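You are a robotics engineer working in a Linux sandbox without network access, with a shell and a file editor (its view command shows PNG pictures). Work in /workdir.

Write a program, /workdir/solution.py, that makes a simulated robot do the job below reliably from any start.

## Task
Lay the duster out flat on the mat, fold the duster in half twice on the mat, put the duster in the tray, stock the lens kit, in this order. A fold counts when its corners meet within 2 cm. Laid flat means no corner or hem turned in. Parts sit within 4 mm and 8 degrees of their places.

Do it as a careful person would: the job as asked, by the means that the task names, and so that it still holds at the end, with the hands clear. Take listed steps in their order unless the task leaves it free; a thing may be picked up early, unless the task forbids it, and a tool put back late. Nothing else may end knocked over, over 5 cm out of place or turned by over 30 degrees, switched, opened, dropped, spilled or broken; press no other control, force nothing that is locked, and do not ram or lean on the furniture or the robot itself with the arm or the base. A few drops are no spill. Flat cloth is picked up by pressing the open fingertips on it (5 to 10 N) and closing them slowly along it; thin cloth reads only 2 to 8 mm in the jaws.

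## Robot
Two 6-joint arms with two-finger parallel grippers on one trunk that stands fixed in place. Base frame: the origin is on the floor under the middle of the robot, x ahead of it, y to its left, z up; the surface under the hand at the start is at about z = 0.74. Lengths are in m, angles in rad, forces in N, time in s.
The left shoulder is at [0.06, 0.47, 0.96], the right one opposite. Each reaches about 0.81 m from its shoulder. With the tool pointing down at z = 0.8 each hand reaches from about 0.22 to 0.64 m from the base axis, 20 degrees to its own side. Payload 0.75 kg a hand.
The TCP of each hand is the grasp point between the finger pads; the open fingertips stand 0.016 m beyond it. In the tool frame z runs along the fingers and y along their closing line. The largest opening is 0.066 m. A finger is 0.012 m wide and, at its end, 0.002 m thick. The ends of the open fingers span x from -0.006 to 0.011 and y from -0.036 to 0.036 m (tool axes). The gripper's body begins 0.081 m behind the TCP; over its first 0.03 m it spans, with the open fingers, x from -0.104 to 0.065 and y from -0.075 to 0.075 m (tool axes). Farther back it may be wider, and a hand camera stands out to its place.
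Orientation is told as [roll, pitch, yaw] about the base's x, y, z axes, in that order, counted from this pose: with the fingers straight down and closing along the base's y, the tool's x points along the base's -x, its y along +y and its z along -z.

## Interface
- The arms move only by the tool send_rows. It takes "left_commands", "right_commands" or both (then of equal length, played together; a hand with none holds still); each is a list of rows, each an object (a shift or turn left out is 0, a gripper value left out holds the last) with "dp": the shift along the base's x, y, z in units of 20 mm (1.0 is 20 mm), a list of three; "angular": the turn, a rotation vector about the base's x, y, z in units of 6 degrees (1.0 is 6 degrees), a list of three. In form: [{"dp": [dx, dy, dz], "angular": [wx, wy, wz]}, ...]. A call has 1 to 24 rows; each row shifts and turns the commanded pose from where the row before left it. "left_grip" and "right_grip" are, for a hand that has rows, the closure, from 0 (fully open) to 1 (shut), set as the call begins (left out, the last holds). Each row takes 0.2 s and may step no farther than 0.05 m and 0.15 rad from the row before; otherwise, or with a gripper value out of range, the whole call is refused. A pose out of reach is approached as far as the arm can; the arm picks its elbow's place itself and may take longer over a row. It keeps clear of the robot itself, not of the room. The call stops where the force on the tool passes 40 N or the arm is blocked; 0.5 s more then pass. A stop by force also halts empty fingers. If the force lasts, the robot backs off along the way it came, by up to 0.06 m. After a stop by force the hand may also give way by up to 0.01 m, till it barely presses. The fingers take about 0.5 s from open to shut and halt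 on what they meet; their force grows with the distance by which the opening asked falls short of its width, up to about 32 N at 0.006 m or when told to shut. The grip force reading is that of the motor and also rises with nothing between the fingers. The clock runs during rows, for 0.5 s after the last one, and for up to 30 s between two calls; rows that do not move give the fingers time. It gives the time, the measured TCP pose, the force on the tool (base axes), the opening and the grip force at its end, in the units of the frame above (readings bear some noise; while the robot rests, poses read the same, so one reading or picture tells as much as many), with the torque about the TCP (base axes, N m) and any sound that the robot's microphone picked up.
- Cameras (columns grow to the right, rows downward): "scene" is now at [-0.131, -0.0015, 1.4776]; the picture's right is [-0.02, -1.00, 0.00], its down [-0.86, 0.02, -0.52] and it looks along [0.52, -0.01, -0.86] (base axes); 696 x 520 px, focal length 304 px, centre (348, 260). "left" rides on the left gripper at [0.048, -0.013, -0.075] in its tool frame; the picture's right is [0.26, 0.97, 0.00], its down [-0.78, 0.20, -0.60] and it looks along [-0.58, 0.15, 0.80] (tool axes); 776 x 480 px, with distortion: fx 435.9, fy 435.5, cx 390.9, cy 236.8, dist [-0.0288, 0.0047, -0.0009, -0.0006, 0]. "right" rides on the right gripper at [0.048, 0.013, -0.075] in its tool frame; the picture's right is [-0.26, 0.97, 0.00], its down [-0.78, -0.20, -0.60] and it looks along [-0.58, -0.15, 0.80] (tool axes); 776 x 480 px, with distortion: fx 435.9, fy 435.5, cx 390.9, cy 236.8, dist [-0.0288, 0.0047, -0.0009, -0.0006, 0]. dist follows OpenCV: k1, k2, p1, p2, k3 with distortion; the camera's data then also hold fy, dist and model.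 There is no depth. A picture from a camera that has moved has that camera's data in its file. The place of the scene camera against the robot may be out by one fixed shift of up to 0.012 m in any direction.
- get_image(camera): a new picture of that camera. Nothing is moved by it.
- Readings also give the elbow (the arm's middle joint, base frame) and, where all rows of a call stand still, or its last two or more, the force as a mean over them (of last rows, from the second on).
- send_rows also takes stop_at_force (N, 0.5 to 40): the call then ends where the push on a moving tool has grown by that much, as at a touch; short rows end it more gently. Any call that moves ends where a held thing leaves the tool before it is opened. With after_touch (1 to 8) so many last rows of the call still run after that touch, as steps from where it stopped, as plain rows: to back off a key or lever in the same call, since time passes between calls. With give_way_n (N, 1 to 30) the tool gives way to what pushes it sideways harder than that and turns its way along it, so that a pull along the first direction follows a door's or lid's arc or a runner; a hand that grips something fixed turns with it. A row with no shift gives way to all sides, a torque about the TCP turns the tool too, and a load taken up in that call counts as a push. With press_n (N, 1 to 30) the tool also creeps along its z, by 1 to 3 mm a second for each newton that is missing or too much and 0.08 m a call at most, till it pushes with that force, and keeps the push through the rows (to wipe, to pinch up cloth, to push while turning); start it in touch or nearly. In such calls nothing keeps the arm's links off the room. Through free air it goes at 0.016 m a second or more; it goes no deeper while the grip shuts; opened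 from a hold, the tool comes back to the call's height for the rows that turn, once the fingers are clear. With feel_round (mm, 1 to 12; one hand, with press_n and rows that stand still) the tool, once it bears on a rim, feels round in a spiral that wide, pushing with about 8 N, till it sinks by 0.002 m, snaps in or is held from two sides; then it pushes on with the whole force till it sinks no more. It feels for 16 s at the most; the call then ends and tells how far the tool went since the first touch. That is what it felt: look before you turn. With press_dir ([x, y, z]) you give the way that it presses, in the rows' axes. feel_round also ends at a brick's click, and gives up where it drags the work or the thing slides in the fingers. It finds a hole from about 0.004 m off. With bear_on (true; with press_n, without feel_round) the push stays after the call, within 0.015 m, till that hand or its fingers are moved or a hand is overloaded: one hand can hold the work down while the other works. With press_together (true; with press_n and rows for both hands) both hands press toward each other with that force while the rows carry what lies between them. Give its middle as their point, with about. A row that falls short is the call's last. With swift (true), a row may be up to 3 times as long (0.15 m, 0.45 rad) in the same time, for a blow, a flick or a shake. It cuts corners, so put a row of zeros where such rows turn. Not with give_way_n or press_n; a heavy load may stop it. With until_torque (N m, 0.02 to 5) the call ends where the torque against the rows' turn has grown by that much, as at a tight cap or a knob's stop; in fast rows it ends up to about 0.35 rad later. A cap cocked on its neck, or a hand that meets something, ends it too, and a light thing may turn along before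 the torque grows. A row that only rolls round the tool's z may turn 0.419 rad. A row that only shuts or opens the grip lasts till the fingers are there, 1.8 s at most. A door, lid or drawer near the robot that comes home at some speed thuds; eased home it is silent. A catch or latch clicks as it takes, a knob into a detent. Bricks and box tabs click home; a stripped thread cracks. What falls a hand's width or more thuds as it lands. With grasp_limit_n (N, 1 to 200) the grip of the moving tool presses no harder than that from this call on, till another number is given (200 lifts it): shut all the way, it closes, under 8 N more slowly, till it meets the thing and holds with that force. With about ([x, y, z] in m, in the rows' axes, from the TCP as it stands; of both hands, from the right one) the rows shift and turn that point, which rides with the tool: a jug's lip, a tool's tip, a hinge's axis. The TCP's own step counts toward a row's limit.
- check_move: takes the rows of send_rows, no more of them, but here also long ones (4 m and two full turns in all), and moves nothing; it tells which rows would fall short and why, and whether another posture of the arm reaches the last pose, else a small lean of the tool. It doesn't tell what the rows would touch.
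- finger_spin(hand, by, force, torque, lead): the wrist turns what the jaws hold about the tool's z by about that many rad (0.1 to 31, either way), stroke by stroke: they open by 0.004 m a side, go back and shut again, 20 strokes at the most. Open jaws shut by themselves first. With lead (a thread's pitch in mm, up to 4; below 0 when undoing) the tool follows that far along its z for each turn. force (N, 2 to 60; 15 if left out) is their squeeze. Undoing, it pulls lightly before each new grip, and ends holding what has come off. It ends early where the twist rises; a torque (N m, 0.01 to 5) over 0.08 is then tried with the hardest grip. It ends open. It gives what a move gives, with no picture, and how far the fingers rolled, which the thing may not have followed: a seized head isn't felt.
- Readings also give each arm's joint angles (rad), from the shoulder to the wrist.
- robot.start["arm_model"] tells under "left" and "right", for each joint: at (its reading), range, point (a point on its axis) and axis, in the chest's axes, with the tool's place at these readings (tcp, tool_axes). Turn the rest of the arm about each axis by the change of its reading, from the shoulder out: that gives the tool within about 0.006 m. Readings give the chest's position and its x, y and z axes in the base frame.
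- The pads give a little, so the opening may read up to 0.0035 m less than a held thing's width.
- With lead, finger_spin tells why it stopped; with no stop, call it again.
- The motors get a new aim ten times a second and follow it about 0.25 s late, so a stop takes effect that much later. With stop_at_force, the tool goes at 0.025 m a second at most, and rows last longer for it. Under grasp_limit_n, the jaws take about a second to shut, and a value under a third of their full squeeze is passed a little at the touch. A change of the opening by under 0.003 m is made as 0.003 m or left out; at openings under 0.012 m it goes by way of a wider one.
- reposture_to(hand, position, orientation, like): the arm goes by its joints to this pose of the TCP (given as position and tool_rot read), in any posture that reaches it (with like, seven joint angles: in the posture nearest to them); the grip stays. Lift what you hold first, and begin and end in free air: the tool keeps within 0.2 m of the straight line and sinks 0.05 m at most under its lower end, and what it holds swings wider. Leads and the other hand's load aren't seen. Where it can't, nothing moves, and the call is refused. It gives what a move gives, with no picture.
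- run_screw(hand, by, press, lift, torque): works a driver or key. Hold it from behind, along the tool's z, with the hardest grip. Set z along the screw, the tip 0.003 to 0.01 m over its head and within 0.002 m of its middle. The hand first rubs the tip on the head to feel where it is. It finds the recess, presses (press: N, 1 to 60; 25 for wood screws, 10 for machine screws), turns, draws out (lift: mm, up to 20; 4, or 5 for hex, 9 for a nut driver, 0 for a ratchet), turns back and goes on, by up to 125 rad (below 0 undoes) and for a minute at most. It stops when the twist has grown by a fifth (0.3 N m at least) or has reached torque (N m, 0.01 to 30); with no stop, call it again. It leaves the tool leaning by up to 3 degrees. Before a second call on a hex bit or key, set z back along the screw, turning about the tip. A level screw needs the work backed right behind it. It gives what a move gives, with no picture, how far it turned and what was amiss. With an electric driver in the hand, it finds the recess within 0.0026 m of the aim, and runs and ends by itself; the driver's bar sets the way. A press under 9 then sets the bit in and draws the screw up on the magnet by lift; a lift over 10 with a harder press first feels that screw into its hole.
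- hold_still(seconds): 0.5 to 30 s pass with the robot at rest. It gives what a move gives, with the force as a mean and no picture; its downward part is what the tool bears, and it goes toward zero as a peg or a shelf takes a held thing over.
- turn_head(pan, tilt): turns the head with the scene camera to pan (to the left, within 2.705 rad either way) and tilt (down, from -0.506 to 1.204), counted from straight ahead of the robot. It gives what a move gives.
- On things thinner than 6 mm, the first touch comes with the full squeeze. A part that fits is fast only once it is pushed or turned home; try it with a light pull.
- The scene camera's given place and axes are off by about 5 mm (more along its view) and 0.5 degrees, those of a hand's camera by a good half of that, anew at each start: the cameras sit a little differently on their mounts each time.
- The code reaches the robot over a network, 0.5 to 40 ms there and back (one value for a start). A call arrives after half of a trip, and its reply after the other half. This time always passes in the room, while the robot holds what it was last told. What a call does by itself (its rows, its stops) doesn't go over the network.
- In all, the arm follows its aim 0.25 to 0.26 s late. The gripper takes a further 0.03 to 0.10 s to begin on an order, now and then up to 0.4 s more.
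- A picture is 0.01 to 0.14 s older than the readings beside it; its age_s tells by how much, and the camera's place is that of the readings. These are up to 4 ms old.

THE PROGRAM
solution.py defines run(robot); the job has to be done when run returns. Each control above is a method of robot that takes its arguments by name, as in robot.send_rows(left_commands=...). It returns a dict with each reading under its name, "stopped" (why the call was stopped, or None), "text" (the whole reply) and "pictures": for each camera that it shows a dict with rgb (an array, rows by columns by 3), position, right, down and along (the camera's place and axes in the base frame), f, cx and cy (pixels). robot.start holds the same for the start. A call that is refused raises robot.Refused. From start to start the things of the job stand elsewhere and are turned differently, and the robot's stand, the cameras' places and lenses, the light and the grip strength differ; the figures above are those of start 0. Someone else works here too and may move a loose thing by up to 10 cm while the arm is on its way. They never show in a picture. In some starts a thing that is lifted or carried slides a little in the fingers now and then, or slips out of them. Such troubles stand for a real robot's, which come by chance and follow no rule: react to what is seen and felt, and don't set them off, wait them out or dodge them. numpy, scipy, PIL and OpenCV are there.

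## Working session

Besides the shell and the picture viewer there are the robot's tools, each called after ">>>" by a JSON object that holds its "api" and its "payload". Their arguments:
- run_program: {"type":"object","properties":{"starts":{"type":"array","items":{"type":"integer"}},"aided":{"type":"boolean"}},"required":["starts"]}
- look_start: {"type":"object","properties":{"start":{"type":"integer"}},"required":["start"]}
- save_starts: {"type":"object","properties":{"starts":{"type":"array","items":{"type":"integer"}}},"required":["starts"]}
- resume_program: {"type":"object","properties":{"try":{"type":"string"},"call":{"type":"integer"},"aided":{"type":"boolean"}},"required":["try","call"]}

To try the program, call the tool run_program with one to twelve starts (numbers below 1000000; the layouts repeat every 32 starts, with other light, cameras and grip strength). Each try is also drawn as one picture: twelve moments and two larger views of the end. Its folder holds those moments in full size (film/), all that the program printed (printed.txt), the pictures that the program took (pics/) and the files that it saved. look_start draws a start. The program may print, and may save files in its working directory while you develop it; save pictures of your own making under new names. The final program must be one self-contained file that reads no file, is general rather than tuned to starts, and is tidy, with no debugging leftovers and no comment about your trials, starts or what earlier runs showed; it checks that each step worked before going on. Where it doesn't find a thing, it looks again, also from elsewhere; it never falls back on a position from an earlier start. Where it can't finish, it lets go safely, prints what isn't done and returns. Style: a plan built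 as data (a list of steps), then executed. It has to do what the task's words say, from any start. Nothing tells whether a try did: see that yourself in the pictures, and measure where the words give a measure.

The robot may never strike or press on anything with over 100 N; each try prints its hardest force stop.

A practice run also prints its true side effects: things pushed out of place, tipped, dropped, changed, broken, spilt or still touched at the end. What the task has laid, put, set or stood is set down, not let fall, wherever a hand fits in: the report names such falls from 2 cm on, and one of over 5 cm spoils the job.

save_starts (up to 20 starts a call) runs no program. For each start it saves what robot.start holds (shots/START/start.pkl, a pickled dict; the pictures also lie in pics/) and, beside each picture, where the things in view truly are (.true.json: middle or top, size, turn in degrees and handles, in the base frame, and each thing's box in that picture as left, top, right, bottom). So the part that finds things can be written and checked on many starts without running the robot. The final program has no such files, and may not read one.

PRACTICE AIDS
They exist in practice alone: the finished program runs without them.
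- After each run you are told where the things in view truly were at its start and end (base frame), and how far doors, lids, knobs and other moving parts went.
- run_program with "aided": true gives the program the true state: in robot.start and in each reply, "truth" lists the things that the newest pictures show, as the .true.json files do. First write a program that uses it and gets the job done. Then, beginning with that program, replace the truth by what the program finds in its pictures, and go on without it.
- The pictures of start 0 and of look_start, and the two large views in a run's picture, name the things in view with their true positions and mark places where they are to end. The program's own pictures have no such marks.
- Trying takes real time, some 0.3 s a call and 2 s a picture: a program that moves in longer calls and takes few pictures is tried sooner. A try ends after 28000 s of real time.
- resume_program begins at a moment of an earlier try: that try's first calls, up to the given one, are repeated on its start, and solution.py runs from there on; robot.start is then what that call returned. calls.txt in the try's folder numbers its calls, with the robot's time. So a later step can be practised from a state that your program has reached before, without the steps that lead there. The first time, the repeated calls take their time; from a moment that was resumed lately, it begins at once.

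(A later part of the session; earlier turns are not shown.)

```bash
cd /workdir; cat src/30_arms.py src/40_pinch.py
```

```text
# ---------------------------------------------------------------- the robot

class Rig:
    """Moves the arms and takes pictures, correcting both by what calibrate found."""

    def __init__(self, robot):
        self.robot, self.state = robot, robot.start
        self.errors = {camera: np.zeros(9) for camera in ("scene", *HANDS)}
        self.random = np.random.default_rng(0)
        self.backdrop = None
        self.trail = dict.fromkeys(HANDS, 1)  # 1 where held cloth leaves the jaws towards the heading yaw, else -1

    def reading(self, hand):
        axes = Rotation.from_euler("xyz", self.state[hand + "_tool_rot"]).as_matrix() @ FINGERS_DOWN
        return np.array(self.state[hand + "_position"]), axes

    def corrected(self, hand, p, axes, sign=1):
        twist = sign * posture(hand, p, axes)[1] @ self.errors[hand][:6]
        return p + twist[3:], turn(twist[:3]) @ axes

    def tool(self, hand):
        return self.corrected(hand, *self.reading(hand))

    def tips(self, hand):
        p, axes = self.tool(hand)
        return p + FINGERTIP * axes[:, 2]

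    def pose(self, hand):
        p, axes = self.tool(hand)
        lean = np.degrees(np.arccos(np.clip(-axes[2, 2], -1, 1))) * towards(heading(axes[:, 2]))
        yaw, ahead = heading((leaning(*lean).T @ axes)[:, 1]) - 90, bearing(hand, p)
        return np.r_[p, ahead + wrap(yaw - ahead), lean]

    def width(self, hand):
        return self.state[hand + "_width"]

    def force(self, hand):
        return np.array(self.state[hand + "_contact_force"])

    def shot(self, camera):
        """An uncorrected view, and a function that corrects it for given errors."""
        view = View.of(self.robot.get_image(camera=camera)["pictures"][camera])
        if camera == "scene":
            return view, lambda errors: view.moved(errors[:6], view.position)
        p, axes = self.reading(camera)
        twists = posture(camera, p, axes)[1]
        return view, lambda errors: view.moved(
            twists @ errors[:6] + np.r_[0, 0, 0, axes @ errors[6:]], p)

    def look(self, camera):
        return self.shot(camera)[1](self.errors[camera])

    def send(self, rows, grip=None, **options):
        """Play rows of (shift, turn) for each hand; grip gives openings. True if all were played."""
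        for hand, opening in (grip or {}).items():
            options[hand + "_grip"] = 1 - opening / FULL_OPENING
        for first in range(0, max(map(len, rows.values())), 24):
            commands = {hand + "_commands": [{"dp": list(shift / 0.02), "angular": list(np.degrees(spin) / 6)}
                                             for shift, spin in steps[first:first + 24]]
                        for hand, steps in rows.items()}
            self.state = self.robot.send_rows(**commands, **options)
            show(self, rows)  #D
            if self.state["stopped"] or "short by" in self.state["text"]:
                return False
        return True

    def shift(self, shifts, step=0.02, rows=1, **options):
        rows = max(rows, *(int(np.ceil(norm(shift) / step)) for shift in shifts.values()))
        return self.send({hand: [(np.asarray(shift, float) / rows, np.zeros(3))] * rows
                          for hand, shift in shifts.items()}, **options)

    def stay(self, hands, rows=1, **options):
        return self.shift({hand: np.zeros(3) for hand in hands}, rows=rows, **options)

    def rows_through(self, paths):
        rows = {}
        for hand, poses in paths.items():
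            stations = [self.reading(hand)] + [self.corrected(hand, pose[:3], tool_axes(*pose[3:]), -1) for pose in poses]
            rows[hand] = [(b[0] - a[0], turn_between(a[1], b[1])) for a, b in zip(stations, stations[1:])]
        split = {hand: [] for hand in rows}
        for together in zip(*rows.values()):
            parts = 1 + int(max(max(norm(shift) / 0.049, norm(spin) / 0.145) for shift, spin in together))
            for hand, (shift, spin) in zip(rows, together):
                split[hand] += [(shift / parts, spin / parts)] * parts
        return split

    def move(self, paths, step=0.04, **options):
        """Take each hand through its poses (one, or as many as the other's), leaning it where reach needs that."""
        paths = {hand: np.vstack([self.pose(hand), path]) for hand, path in paths.items()}
        for hand, path in paths.items():
            ahead = bearing(hand, path.T)
            path[:, 3] = ahead + wrap(path[:, 3] - ahead)
        dense = {hand: [] for hand in paths}
        for leg in range(1, max(map(len, paths.values()))):
            count = 1 + int(max(max(norm(change[:3]) / step, norm(change[3:]) / 6)
                                for change in (path[leg] - path[leg - 1] for path in paths.values())))
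            for hand, path in paths.items():
                dense[hand] += [within_reach(hand, pose) for pose in np.linspace(*path[leg - 1:leg + 1], count + 1)[1:]]
        for _ in range(5):
            if self.send(self.rows_through(dense), **options):
                return True
            done = np.argmin(sum(norm((np.array(poses) - self.pose(hand)) * POSE_SCALE, axis=1)
                                 for hand, poses in dense.items()))
            dense = {hand: poses[done + 2:] for hand, poses in dense.items()}
            if "left the tool" not in (self.state["stopped"] or "left the tool") or not any(dense.values()):
                break
        return False

    def settle(self, poses, within=0.0015, **options):
        """Repeat a short move till the soft joints have really got there, or what lies below holds the hand up."""
        poses = {hand: np.array(within_reach(hand, pose)) for hand, pose in poses.items()}
        for attempt in range(4):
            for hand, pose in poses.items():
                if attempt and self.force(hand)[2] > 12:
                    pose[2] = max(pose[2], self.pose(hand)[2])
            misses = [self.pose(hand) - pose for hand, pose in poses.items()]
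            if all(norm(miss[:3]) < within and norm(miss[3:]) < 500 * within for miss in misses):
                break
            self.move(poses, step=0.02, **options)

    def miss(self, hand, pose):
        """The turn and the shift that would take a hand to a pose."""
        p, axes = self.tool(hand)
        return np.r_[turn_between(axes, tool_axes(*pose[3:])), pose[:3] - p]

    def swoop(self, fixes, drop, deeper=0.0, **options):
        """Back off with every joint and come straight down again, moved by a fix, so that the joints stick as before."""
        rows = {}
        for hand, fix in fixes.items():
            twists = posture(hand, *self.reading(hand))[1]
            rates = np.linalg.solve(twists, np.r_[0, 0, 0, UP])
            way = np.where(np.abs(rates) > 0.5, np.sign(rates), [-1, 1, 1, 1, 1, 1])
            up = np.r_[0, 0, 0, UP] * drop
            aside = twists @ (way * np.radians([1.2, 0.8, 0.8, 3, 3, 3]))
            aside[5] = 0.006
            steps = [up, aside] + [(fix - aside) / 2] * 2 + [-up / 3] * round(3 + 3 * deeper / drop)
            rows[hand] = [(step[3:], step[:3]) for step in steps]
        return self.send(rows, **options)

    def rise(self, hands, z):
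        self.shift({hand: UP * max(0.0, z - self.pose(hand)[2]) for hand in hands}, step=0.03)

    def park(self, hands=HANDS):
        away = [hand for hand in hands if norm(self.pose(hand)[:3] - PARKED[hand][:3]) > 0.04]
        if away:
            self.move({hand: [np.r_[self.pose(hand)[:2], max(self.pose(hand)[2], 0.93), self.pose(hand)[3:]],
                              PARKED[hand]] for hand in away})

    def calibrate(self, shots, mat):
        """Refine the errors of joints and cameras, and the mat's place, by views of the mat's border."""
        joints = np.r_[np.radians([0.5, 0.5, 0.5, 2, 2, 3]), [0.0005] * 3]
        spread = np.r_[np.radians([0.5] * 3), [0.01] * 6, joints, joints]
        cameras = ("scene", *HANDS)
        known = np.array([self.errors[camera] for camera in cameras])
        seen = [(cameras.index(camera), correct, mat_border(view.rgb)) for camera, view, correct in shots]

        def misfit(x):
            errors = known + (x[2:] * spread).reshape(3, 9)
            return np.concatenate([off_border(correct(errors[i]), pixels, mat + x[:2] / 100) * 0.2
                                   for i, correct, pixels in seen if len(pixels) > 20] + [x[2:] * 0.5])

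        x = least_squares(misfit, np.zeros(29), loss="soft_l1", f_scale=0.5).x
        self.errors = dict(zip(cameras, known + (x[2:] * spread).reshape(3, 9)))
        log("calibrated", mat + x[:2] / 100, [(c, np.degrees(e[:6]).round(2).tolist(), (e[6:] * 1000).round(1).tolist()) if c != "scene" else (np.degrees(e[:3]).round(2).tolist(), (e[3:6] * 1000).round(1).tolist()) for c, e in self.errors.items()], "rms px", np.sqrt(np.mean(misfit(x)[:-27] ** 2)) * 5, [len(s[2]) for s in seen])  #D
        return mat + x[:2] / 100


SURVEY = [
    {"left": (-0.08, 0.17, 0.97, -55, 0, 0), "right": (-0.17, -0.24, 0.97, 50, 6, 8)},
    {"left": (0.02, 0.20, 0.88, -115, 0, 0), "right": (-0.13, -0.20, 0.88, 5, 20, 2)},
    {"left": (0.0, 0.07, 0.88, 15, 10, 3), "right": (-0.15, -0.22, 0.88, 95, 0, 15)},
]


def survey(rig):
    """Find the mat, and calibrate the arms and cameras on it. Returns its centre."""
    rig.move({hand: PARKED[hand] for hand in HANDS}, grip=dict.fromkeys(HANDS, FULL_OPENING))
    for pan, tilt in [(0.22, 0.9), (0.0, 1.0), (0.45, 0.9)]:
        rig.state = rig.robot.turn_head(pan=pan, tilt=tilt)
        shots = [("scene", *rig.shot("scene"))]
        table = shots[0][1].from_above([0.5, 0.2], 0.45, 0.002)
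        places = table.places(pixels_of(mat_mask(table.rgb)))
        if len(places) and np.all(np.abs(np.ptp(places, axis=0) - 2 * MAT_HALF) < 0.06):
            break
    else:
        raise Failed("the mat was not found")
    mat, rig.backdrop = (places.min(0) + places.max(0)) / 2, shots[0][1].rgb
    fingers = {hand: [] for hand in HANDS}
    for poses in SURVEY:
        rig.move({hand: np.add(pose, [*mat, 0, 0, 0, 0]) for hand, pose in poses.items()})
        rig.stay(HANDS)
        for hand in HANDS:
            shots.append((hand, *rig.shot(hand)))
            fingers[hand].append(shots[-1][1].in_frame(*rig.reading(hand)))
    for hand in HANDS:
        rig.errors[hand][6:] = camera_offset(fingers[hand])
    log("OFFSETS", [rig.errors[hand][6:] * 1000 for hand in HANDS])  #D
    return rig.calibrate(shots, mat)


# ---------------------------------------------------------------- taking hold of cloth

PRESS = {"press_n": 7, "press_dir": [0, 0, -1]}
FIRM_PRESS = {**PRESS, "press_n": 14, "bear_on": True}
PINCH_OPENING = 0.05


def wrist_for(hand, point, pleat, leeway, least_tilt=0, margin=0.015):
    """(cost, yaw, tilt) of the best way to pinch up a pleat of that heading at a point, or None."""
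    ahead = bearing(hand, point)
    options = []
    for off in range(-leeway, leeway + 1, 5 if leeway < 30 else 10):
        for yaw in (ahead + wrap(pleat + off - ahead), ahead + wrap(pleat + off + 180 - ahead)):
            if abs(yaw - ahead) > 115:
                continue
            for tilt in range(least_tilt, 42, 3):
                if all(reachable(hand, tips_at(point + side * margin * towards(ahead), z, yaw, tilt))
                       for side, z in [(1, TABLE), (-1, TABLE), (0, TABLE + 0.06)]):
                    options.append((abs(off) + 0.3 * tilt + 0.1 * abs(yaw - ahead), yaw, tilt))
                    break
    return min(options, default=None)


def roll_of(rig, hand):
    return np.degrees(np.arcsin(rig.tool(hand)[1][2, 1]))


def lopsided(rig, hand):
    """Where the table bears on the open fingers: 1 at one fingertip, -1 at the other, 0 at both alike."""
    force = rig.force(hand)
    torque = rig.state[hand + "_wrist_torque"] - np.cross(lowest_edge(rig.tool(hand)[1]), force)
    return torque[:2] @ towards(rig.pose(hand)[3]) / (max(force[2], 8) * rig.width(hand) / 2)


def press_level(rig, hands):
    """Press the open fingertips on the table, and roll each hand till both of them bear."""
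    rig.stay(hands, rows=5, **FIRM_PRESS)
    still, steps, before = np.zeros(3), dict.fromkeys(hands, np.radians(1.1)), dict.fromkeys(hands, 0)
    for _ in range(8):
        sides = {hand: lopsided(rig, hand) for hand in hands}
        log("level", [(hand[0], round(roll_of(rig, hand), 2), round(sides[hand], 2), rig.force(hand)[2], (rig.tips(hand) * 1000).round(1).tolist()) for hand in hands])  #D
        uneven = [hand for hand in hands if abs(sides[hand]) > 0.45]
        if not uneven:
            break
        rows = {}
        for hand in uneven:
            steps[hand] *= 0.6 if sides[hand] * before[hand] < 0 else 1
            before[hand] = np.clip(sides[hand], -1, 1)
            rows[hand] = [(still, at(towards(rig.pose(hand)[3]), 0) * steps[hand] * before[hand]), (still, still)]
        rig.send(rows, **FIRM_PRESS)


@dataclass
class Hold:
    """Where to pinch: at a tip of the cloth, in a pleat of that heading.

    With an offset the outer fingertip stands that far from the tip; without, the jaws close across the tip.
    """
    tip: Tip
    pleat: float
    offset: np.ndarray = None

    @classmethod
    def across(cls, tip):
        return cls(tip, heading(tip.outward))

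    def wrist(self, hand):
        if self.offset is None:
            return wrist_for(hand, self.tip.point - 0.02 * self.tip.outward, self.pleat, 50)
        return wrist_for(hand, self.tip.point + self.offset - 0.01 * self.tip.outward, self.pleat, 20, 15)


def viewpoint(point, z, yaw, tilt, aside=0.0):
    """A pose from which the hand's camera sees a point between the open fingers."""
    pose = tips_at(point, z, yaw, tilt)
    pose[:3] = at(point, z) - tool_axes(*pose[3:]) @ [-0.028, aside, 0.095]
    return pose


def height_of(views, point):
    """The height of the cloth's border, which the first view shows over a point of the table."""
    masks = [duster_mask(view.rgb) for view in views]
    pixel = views[0].project(at(point, TABLE))
    steps = np.linspace(-0.012, 0.012, 25)
    square = np.array([(x, y, 0) for x in steps for y in steps])

    def mismatch(z):
        points = views[0].on_plane(pixel, z) + square
        one, other = (sample(mask, view.project(points)) for mask, view in zip(masks, views))
        return np.mean(one != other) + 0.3 * (z - TABLE)

    return min(TABLE + np.arange(0, 0.05, 0.002), key=mismatch)


def pinch_spot(views, hold, yaw, opening):
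    """Where to close the jaws, from two close views of the tip; None if it is not there."""
    def cloth_at(z, around, radius):
        chart = views[0].from_above(around, 0.08, 0.0005, z)
        mask = opened(duster_mask(chart.rgb), 5)
        places = chart.places(pixels_of(mask))
        return chart, mask, places[norm(places - around, axis=1) < radius]

    _, _, cloth = cloth_at(TABLE, hold.tip.point, 0.035 if hold.offset is not None else 0.05)
    if len(cloth) < 50:
        save("p", views[0].rgb, text="none")  #D
        return None
    seen = cloth[np.argmax(cloth @ hold.tip.outward)]
    z = height_of(views, seen)
    end = views[0].on_plane(views[0].project(at(seen, TABLE)), z)[:2]
    chart, mask, cloth = cloth_at(z, end, 0.025)
    across, steps = towards(yaw + 90), np.arange(-0.05, 0.0501, 0.001)
    if hold.offset is not None:
        spot = end + hold.offset - across * np.sign(across @ hold.tip.outward) * opening / 2
    else:
        inward = unit(cloth.mean(0) - end)
        for depth in np.arange(0.014, 0.029, 0.002):
            covered = steps[sample(mask, chart.pixels(end + depth * inward + steps[:, None] * across))]
            if len(covered) > 1000 * opening + 3:
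                break
        if len(covered) == 0:
            return None
        slack = max(0, (np.ptp(covered) - opening) / 2 - 0.003)
        middle = (covered[0] + covered[-1]) / 2
        spot = end + depth * inward + across * (middle - np.clip(middle, -slack, slack))
    save("p", chart.rgb, chart.pixels(np.array([hold.tip.point, end, spot + across * opening / 2, spot - across * opening / 2])), f"z{(z - TABLE) * 1000:.0f} {off_corner(at(end, z))}")  #D
    return spot


def holding(rig, hand):
    return 0.0002 < rig.width(hand) < 0.025 and rig.state[hand + "_grip_force"] > 1.5


def touch_down(rig, spots, wrists, opening, within, aim=None):
    """Press the fingertips on the spots, after rehearsing the way in the air; land again where they miss.

    within gives the leeway along the hand's heading and along its jaws.  After each landing, aim may tell a better spot.
    """
    hover = 0.016
    poses = {hand: tips_at(spot, TABLE + hover, *wrists[hand]) for hand, spot in spots.items()}
    rig.move({hand: [pose + np.r_[height * UP, 0, 0, 0] for height in (0.03, 0.004)] for hand, pose in poses.items()},
             step=0.03, grip=dict.fromkeys(spots, opening))
    for _ in range(2):
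        rig.swoop({hand: rig.miss(hand, pose) for hand, pose in poses.items()}, 0.015)
    fixes, drop, deeper = {hand: rig.miss(hand, pose) * 0.7 for hand, pose in poses.items()}, 0.015, hover
    for attempt in range(8):
        rig.swoop(fixes, drop, deeper)
        rig.stay(fixes, rows=4, **PRESS)
        if aim:
            poses = {hand: tips_at(aim(hand), TABLE + hover, *wrists[hand]) for hand in fixes}
        misses = {hand: rig.miss(hand, poses[hand]) * [1, 1, 1, 1, 1, 0] for hand in fixes}
        log("TOUCH", *[(h, (m[3:5] * 1000).round(1).tolist(), np.degrees(m[:3]).round(1).tolist(), rig.force(h)) for h, m in misses.items()])  #D
        fixes = {hand: miss * (0.8 if attempt else 1) for hand, miss in misses.items() if np.any(
            np.abs(miss[3:5] @ towards(wrists[hand][0] + np.array([0, 90]))) > np.multiply(within, 1 + 0.1 * attempt))}
        drop, deeper = 0.021, 0.0
        if not fixes:
            break


def shut_on(rig, hands):
    """Close the pressed fingertips along the cloth. Returns the hands that missed, opened again."""
    for hand in hands: hp(rig, hand)  #D
    for _ in range(3):
        if rig.stay(hands, grip=dict.fromkeys(hands, 0), grasp_limit_n=30, **PRESS) and all(
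                rig.width(hand) < 0.006 for hand in hands):
            break
    rig.stay(hands, grip=dict.fromkeys(hands, 0), grasp_limit_n=200)
    for hand in hands: hp(rig, hand); log("SHUT", _calls[0], hand, rig.width(hand), rig.state[hand + "_grip_force"], rig.tips(hand), own())  #D
    missed = [hand for hand in hands if not holding(rig, hand)]
    if missed:
        rig.shift({hand: 0.04 * UP for hand in missed})
    return missed


def close_on(rig, spots, wrists, opening, lift=0.055):
    """Press the fingertips on the spots, close them along the cloth and lift. Returns the hands that missed."""
    poses = {hand: tips_at(spot, TABLE + 0.009, *wrists[hand]) for hand, spot in spots.items()}
    rig.move({hand: [pose + np.r_[height * UP, 0, 0, 0] for height in (0.04, 0.012)] for hand, pose in poses.items()},
             step=0.02, grip=dict.fromkeys(spots, opening))
    rig.settle(poses, 0.002)
    press_level(rig, spots)
    for _ in range(3):
        if rig.stay(spots, grip=dict.fromkeys(spots, 0), grasp_limit_n=30, **PRESS) and all(
                rig.width(hand) < 0.006 for hand in spots):
            break
    rig.shift({hand: lift * UP for hand in spots}, grip=dict.fromkeys(spots, 0), grasp_limit_n=200)
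    for hand in spots: log("PINCH", hand, opening, wrists[hand], rig.width(hand), off_corner(rig.tips(hand)))  #D
    return [hand for hand in spots if not holding(rig, hand)]


def pinch(rig, holds):
    """Pinch up the cloth at each given hand's hold. True if every hand has it."""
    wrists = {hand: hold.wrist(hand)[1:] for hand, hold in holds.items()}
    waiting, opening = list(holds), PINCH_OPENING
    for hand, hold in holds.items():
        rig.trail[hand] = -np.sign(hold.tip.outward @ towards(wrists[hand][0]))
    rig.rise(waiting, 0.86)
    for attempt in range(3):
        views = {hand: [] for hand in waiting}
        for aside in (0.03, 0.0):
            poses = {hand: viewpoint(holds[hand].tip.point, TABLE, *wrists[hand], aside * SIDE_OF[hand])
                     for hand in waiting}
            if aside and not attempt:
                poses = {hand: [np.r_[pose[:2], 0.88, pose[3:]], pose] for hand, pose in poses.items()}
            rig.move(poses, grip=dict.fromkeys(waiting, FULL_OPENING))
            for hand in waiting:
                views[hand].insert(0, rig.look(hand))
        spots = {hand: pinch_spot(views[hand], holds[hand], wrists[hand][0], opening) for hand in waiting}
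        if any(spot is None for spot in spots.values()):
            return False
        waiting = close_on(rig, spots, wrists, opening)
        if not waiting:
            return True
        opening = min(FULL_OPENING, opening + 0.008)
    return False


def let_go(rig, hands, opening=0.03):
    rig.stay(hands, grip=dict.fromkeys(hands, opening))
    rig.rise(hands, 0.86)


def set_down(rig, hands):
    rig.move({hand: rig.pose(hand) - np.r_[max(0, rig.tips(hand)[2] - TABLE - 0.02) * UP, 0, 0, 0] for hand in hands})
    let_go(rig, hands)


def span(rig):
    return norm(rig.tips("left") - rig.tips("right"))


def stretch(rig, most):
    """Part the hands till the cloth is taut, or to the given width."""
    apart = unit(rig.tips("left") - rig.tips("right"))
    for _ in range(4):
        before = span(rig)
        if before > most - 0.004 or not all(holding(rig, hand) for hand in HANDS):
            break
        way = apart * (most + 0.006 - before) / 2
        rig.shift({"left": way, "right": -way}, step=0.004, stop_at_force=5)
        log("stretch", before, span(rig))  #D
        if span(rig) < before + 0.004:
            break


def stroke_wrist(hand, start, end):
    farthest = max(start, end, key=lambda p: norm(p - SHOULDER[hand][:2]))
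    return wrist_for(hand, farthest, bearing(hand, farthest), 0, 2, margin=0.002)


def share_in_reach(hand, start, shift):
    """How much of a stroke along the table a hand can make."""
    return next((share for share in np.arange(1, 0, -0.025) if stroke_wrist(hand, start, start + share * shift)), 0)


def drag(rig, strokes):
    """Press the shut fingertips of each hand on the cloth at a start and pull it along the table to an end."""
    wrists = {hand: stroke_wrist(hand, *stroke)[1:] for hand, stroke in strokes.items()}
    rig.rise(strokes, 0.82)
    rig.move({hand: [tips_at(start, z, *wrists[hand]) for z in (0.82, TABLE + 0.025)]
              for hand, (start, _) in strokes.items()}, grip=dict.fromkeys(strokes, 0))
    rig.settle({hand: tips_at(start, TABLE + 0.008, *wrists[hand]) for hand, (start, _) in strokes.items()}, 0.003)
    rig.stay(strokes, rows=7, **PRESS)
    begun = {hand: rig.tips(hand)[:2] for hand in strokes}
    pieces = 1 + int(max(norm(end - start) for start, end in strokes.values()) / 0.025)
    for piece in range(1, pieces + 3):
        ways = {hand: begun[hand] + (end - start) * min(1, piece / pieces) - rig.tips(hand)[:2]
                for hand, (start, end) in strokes.items()}
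        if piece > pieces and max(map(norm, ways.values())) < 0.004:
            break
        rig.shift({hand: at(way, 0) for hand, way in ways.items()}, step=0.008, **PRESS)
    rig.move({hand: rig.pose(hand) + np.r_[0.06 * UP, 0, 0, 0] for hand in strokes}, step=0.02)
```

```bash
cd /workdir; cat src/60_fold.py
```

```text
# ---------------------------------------------------------------- folding

FOLD_OPENING = 0.04
LEDGE = 0.006  # the first fold leaves the lower layer this much longer, so that the second can take it


def look_closely(rig, points, wrists):
    """A picture from each hand of its point on the table."""
    rig.rise(points, 0.83)
    rig.move({hand: viewpoint(point, TABLE + 0.02, *wrists[hand]) for hand, point in points.items()},
             grip=dict.fromkeys(points, FULL_OPENING))
    rig.stay(points)
    return {hand: rig.look(hand) for hand in points}


def corner_in(view, point, outward):
    """The cloth's outermost place near a point."""
    chart = view.from_above(point - 0.02 * unit(outward), 0.04, 0.0005, TABLE + 0.002)
    places = chart.places(pixels_of(largest(opened(duster_mask(chart.rgb), 3))))
    if len(places) < 200:
        raise Failed("the duster is not where it was")
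    corner = places[np.argsort(places @ outward)[-6:]].mean(0)
    save("p", chart.rgb, chart.pixels(np.array([point, corner])), f"{off_corner(corner)}"); log("CORNER", point, corner, ((corner - own()[off_corner(corner)[0], :2]) * 1000).round(1))  #D
    return corner


def side_middles(rig, sheet, wrists):
    """The middles of the sheet's left and right side, each from its hand's close looks at the ends."""
    ends = {hand: [] for hand in HANDS}
    for picks in ({"left": 0, "right": 2}, {"left": 3, "right": 1}):
        views = look_closely(rig, {hand: sheet.corners[i] for hand, i in picks.items()}, wrists)
        for hand, i in picks.items():
            outward = sum(unit(sheet.corners[i] - sheet.corners[(i + step) % 4]) for step in (-1, 1))
            ends[hand].append(corner_in(views[hand], sheet.corners[i], outward))
    return {hand: np.mean(ends[hand], axis=0) for hand in HANDS}


def border_in(view, point, outward, z=TABLE + 0.001):
    """Where the cloth ends, on a line through a point near its border."""
    line = point + np.arange(-0.025, 0.02, 0.0003)[:, None] * outward
    cloth = sample(duster_mask(view.rgb), view.project(np.c_[line, np.full(len(line), z)]))
    if not cloth.any() or cloth[-1]:
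        raise Failed("the duster's edge is not where it was")
    return line[np.flatnonzero(cloth)[-1]]


def ledge_in(view, border, outward, z=TABLE + 0.001):
    """How far the lower layer sticks out at a place on the border: up to the dark line under the upper layer's hem."""
    pace = 0.0002
    depths = np.arange(0, 0.035, pace)
    strip = border - depths[:, None, None] * outward + np.linspace(-0.003, 0.003, 15)[:, None] * outward[::-1] * [1, -1]
    light = read_at(log_colours(view, 0.5)[..., :2].mean(2), view, np.insert(strip, 2, z, axis=2)).mean(1)
    dips = [min(light[i - 6:i].max(), light[i:i + 40].max()) - light[i] for i in range(9, len(light) - 10)]
    found = np.flatnonzero(np.nan_to_num(dips) > 0.07)
    return depths[9 + found[0] + np.argmin(light[9 + found[0]:][:8])] if len(found) else 0.0


def beside(view, point, outward, z=TABLE + 0.001):
    """The cloth's border on both sides of a point, and how far a lower layer sticks out there."""
    borders = np.array([border_in(view, point + side * outward[::-1] * [1, -1], outward, z) for side in (-0.02, -0.012, 0.012, 0.02)])
    ledges = [ledge_in(view, border, outward, z) for border in borders]
    log("LEDGE", (np.array(ledges) * 1000).round(1)); dump("ledge", (view.rgb, view.position, view.axes, view.lens, view.distortion, point, outward, z, own()))  #D
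    return borders.mean(0), np.mean(np.sort(ledges)[1:3])


def land_on_border(rig, hand, point, outward, wrist, depth):
    """Press the fingertips down that far inside the cloth's border, as it lies when they hold it flat."""
    def aim(_):
        p, axes = rig.tool(hand)
        view = rig.look(hand)
        border, _ = beside(view, point, outward, (p + lowest_edge(axes))[2])
        c = p + lowest_edge(axes); save("h", view.rgb[::-1, ::-1][130:480, 160:620], [np.array([775 - 160, 479 - 130]) - view.project(q) for q in [c + axes[:, 1] * rig.width(hand) / 2, c - axes[:, 1] * rig.width(hand) / 2, at(border, c[2])]], f"{(border - c[:2]) @ outward * 1000:.1f} / {_ * 1000:.1f}")  #D
        return border - depth * outward

    touch_down(rig, {hand: point - depth * outward}, {hand: wrist}, FOLD_OPENING, (0.0012, 0.0016), aim)


def crest_poses(right, along, width, z, wrists, lean=(0, 0)):
    """Poses with the fingertips on a level line that starts at the right hand; wrists are (turn, tilt) against it."""
    return {hand: leant(tips_at(right + width * towards(along) * (hand == "left"), z, along + wrists[hand][0],
                                wrists[hand][1], along), np.array(lean)) for hand in HANDS}


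def trail_down(rig, along, end, way, run, wrists, over, slack=0.0):
    """Lift the held crest till the cloth hangs free, turn it to the heading along, and trail it down.

    The right hand travels in the direction way for the length run, and ends over end.
    """
    right, line = rig.tips("right")[:2], (rig.tips("left") - rig.tips("right"))[:2]
    width, begun = norm(line) + 0.002 + slack, heading(line)
    stations = [crest_poses(right, begun, width, 0.92, wrists)]
    stations += [crest_poses(right + share * (end - run * way - right), begun + share * (along - begun), width, 0.92, wrists)
                 for share in np.linspace(0, 1, 7)[1:]]
    rig.move({hand: [station[hand] for station in stations] for hand in HANDS}, step=0.025)
    log("HUNG", own(), span(rig), width, [rig.width(h) for h in HANDS]); sv(rig, "hung")  #D
    require_hold(rig)
    course = [(1, 0.145, 0), (0.75, 0.118, 0.25), (0.45, 0.075, 0.6), (0.2, 0.035, 0.9), (0, 0.012, 1)]
    stations = [crest_poses(end - share * run * way, along, width, TABLE + height, wrists, -tilt * over * way)
                for share, height, tilt in course]
    rig.move({hand: [station[hand] for station in stations] for hand in HANDS}, step=0.015)
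    rig.move(stations[-1])
    log("DOWN", _calls[0], own(), span(rig))  #D
    rig.stay(HANDS, grip=dict.fromkeys(HANDS, 0.02))
    rig.shift({hand: at(0.02 * way, 0.012) for hand in HANDS}, step=0.01)
    rig.rise(HANDS, 0.86)


def heading_across(sheet):
    return heading(np.sum(sheet.corners * [[1], [-1], [-1], [1]], axis=0))


def side_spots(rig, sheet, wrists):
    """The places on the sheet's left and right border that lie halfway along them."""
    middles = side_middles(rig, sheet, wrists)
    views = look_closely(rig, middles, wrists)
    return {hand: border_in(views[hand], middles[hand], SIDE_OF[hand] * towards(heading_across(sheet))) for hand in HANDS}


def require_hold(rig, hands=HANDS):
    if not all(holding(rig, hand) for hand in hands):
        raise Failed("the duster slipped")


def wrist_at_right(point, along, least_tilt):
    """How the right hand reaches a border that runs square to along: its yaw and tilt, and the added depth."""
    reach = wrist_for("right", point, along, 25, least_tilt, margin=0.01)
    if reach is None:
        raise Failed("the duster is out of reach")
    log("WRIST", point, along, reach)  #D
    return reach[1:], 0.4 * FOLD_OPENING * abs(np.sin(np.radians(reach[1] - along)))


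def fold_once(rig, mat):
    """Lift the duster by its middle and lay it down doubled, with the crease on the right."""
    sheet = sheet_seen(rig, mat, "before")
    along = heading_across(sheet)
    right, deeper = wrist_at_right(sheet.corners[1:3].mean(0) + 0.015 * towards(along), along, 11)
    wrists, inward = {"left": (along, 10), "right": right}, {"left": -towards(along), "right": towards(along)}
    borders = side_spots(rig, sheet, wrists)
    slack = np.clip(SIDE - norm(borders["left"] - borders["right"]) - 0.004, 0, 0.012)
    log("SLACK", slack, norm(borders["left"] - borders["right"]), own())  #D
    borders["right"] += deeper * inward["right"]
    shorter, waiting = LEDGE / 2 * towards(along + 90), HANDS
    for depth in (0.011, 0.014, 0.017):
        touch_down(rig, {hand: borders[hand] + depth * inward[hand] + shorter for hand in waiting}, wrists, FOLD_OPENING, (0.003, 0.0014))
        waiting = shut_on(rig, waiting)
        if not waiting:
            break
    require_hold(rig)
    near = mat[0] - MAT_HALF[0] + 0.02
    reached = SHOULDER["left"][1] - np.sqrt(0.718 ** 2 - (near + span(rig) - SHOULDER["left"][0]) ** 2)
    end = np.array([near, max(mat[1] - MAT_HALF[1] + 0.035, 0.0, reached)])
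    trail_down(rig, 0, end, towards(-90), min(0.2, 0.285 - end[1]), {"left": (0, 10), "right": (right[0] - along, 10)}, 20, slack)


def lies_doubled(rig, mat):
    return has_shape(sheet_seen(rig, mat, "doubled?"), mat, SIDE / 2, SIDE, 0.018)


def slide(rig, hand, shift):
    """Slide the pressed fingertips along the table."""
    goal = rig.tips(hand)[:2] + shift
    for _ in range(4):
        way = goal - rig.tips(hand)[:2]
        if way @ unit(shift) < 0.002:
            break
        rig.shift({hand: at(way, 0)}, step=0.005, bear_on=True, **PRESS)
    log("SLID", (rig.tips(hand)[:2] - goal + shift) * 1000, own())  #D


def take_border(rig, hand, point, outward, wrist, depth):
    for deeper in (0, 0.001, 0.002):
        land_on_border(rig, hand, point, outward, wrist, depth + deeper)
        if not shut_on(rig, [hand]):
            return
    raise Failed("the duster's edge could not be pinched")


def bare_lower_hem(rig, point, outward, wrist):
    """Push the upper layer back till the lower one shows at a point of the border. Returns that point and the ledge."""
    for _ in range(5):
        rig.move({"left": tips_at(point, TABLE + 0.03, *wrist)}, grip={"left": FOLD_OPENING})
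        view = rig.look("left"); save("c", view.rgb, text=f"{gaps()}")  #D
        point, ledge = beside(rig.look("left"), point, outward)
        log("BARE", point, ledge, own())  #D
        if ledge > 0.0045:
            return point, ledge
        touch_down(rig, {"left": point - 0.014 * outward}, {"left": wrist}, FOLD_OPENING, (0.005, 0.008))
        slide(rig, "left", (ledge - 0.009) * outward)
        rig.shift({"left": 0.02 * UP})
    raise Failed("the lower layer does not show")


def fold_twice(rig, mat):
    """Lift the doubled duster by its crease and its lower hem, which carries the upper one, and lay it down in four."""
    sheet = sheet_seen(rig, mat, "once")
    along = heading_across(sheet)
    across = towards(along)
    right, deeper = wrist_at_right(sheet.corners[1:3].mean(0) + 0.005 * across, along, 32)
    wrists = {"left": (along - 180, 30), "right": right}
    borders = side_spots(rig, sheet, wrists)
    hem, ledge = bare_lower_hem(rig, borders["left"], across, wrists["left"])
    rig.move({"left": viewpoint(hem + 0.04 * across, TABLE + 0.03, along - 180, 40)})
    take_border(rig, "right", borders["right"] - 0.008 * across, -across, wrists["right"], 0.005 + deeper)
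    take_border(rig, "left", hem, across, wrists["left"], min(0.65 * ledge, 0.007))
    end = np.array([mat[0] - 0.13, rig.tips("right")[1]])
    trail_down(rig, 90, end, towards(180), 0.2, {"left": (-180, -35), "right": (right[0] - along, 35)}, 8)
    closeups(rig, mat)  #D


def lies_quartered(rig, mat):
    return has_shape(sheet_seen(rig, mat, "quartered?"), mat, SIDE / 2, SIDE / 2, 0.022)
```

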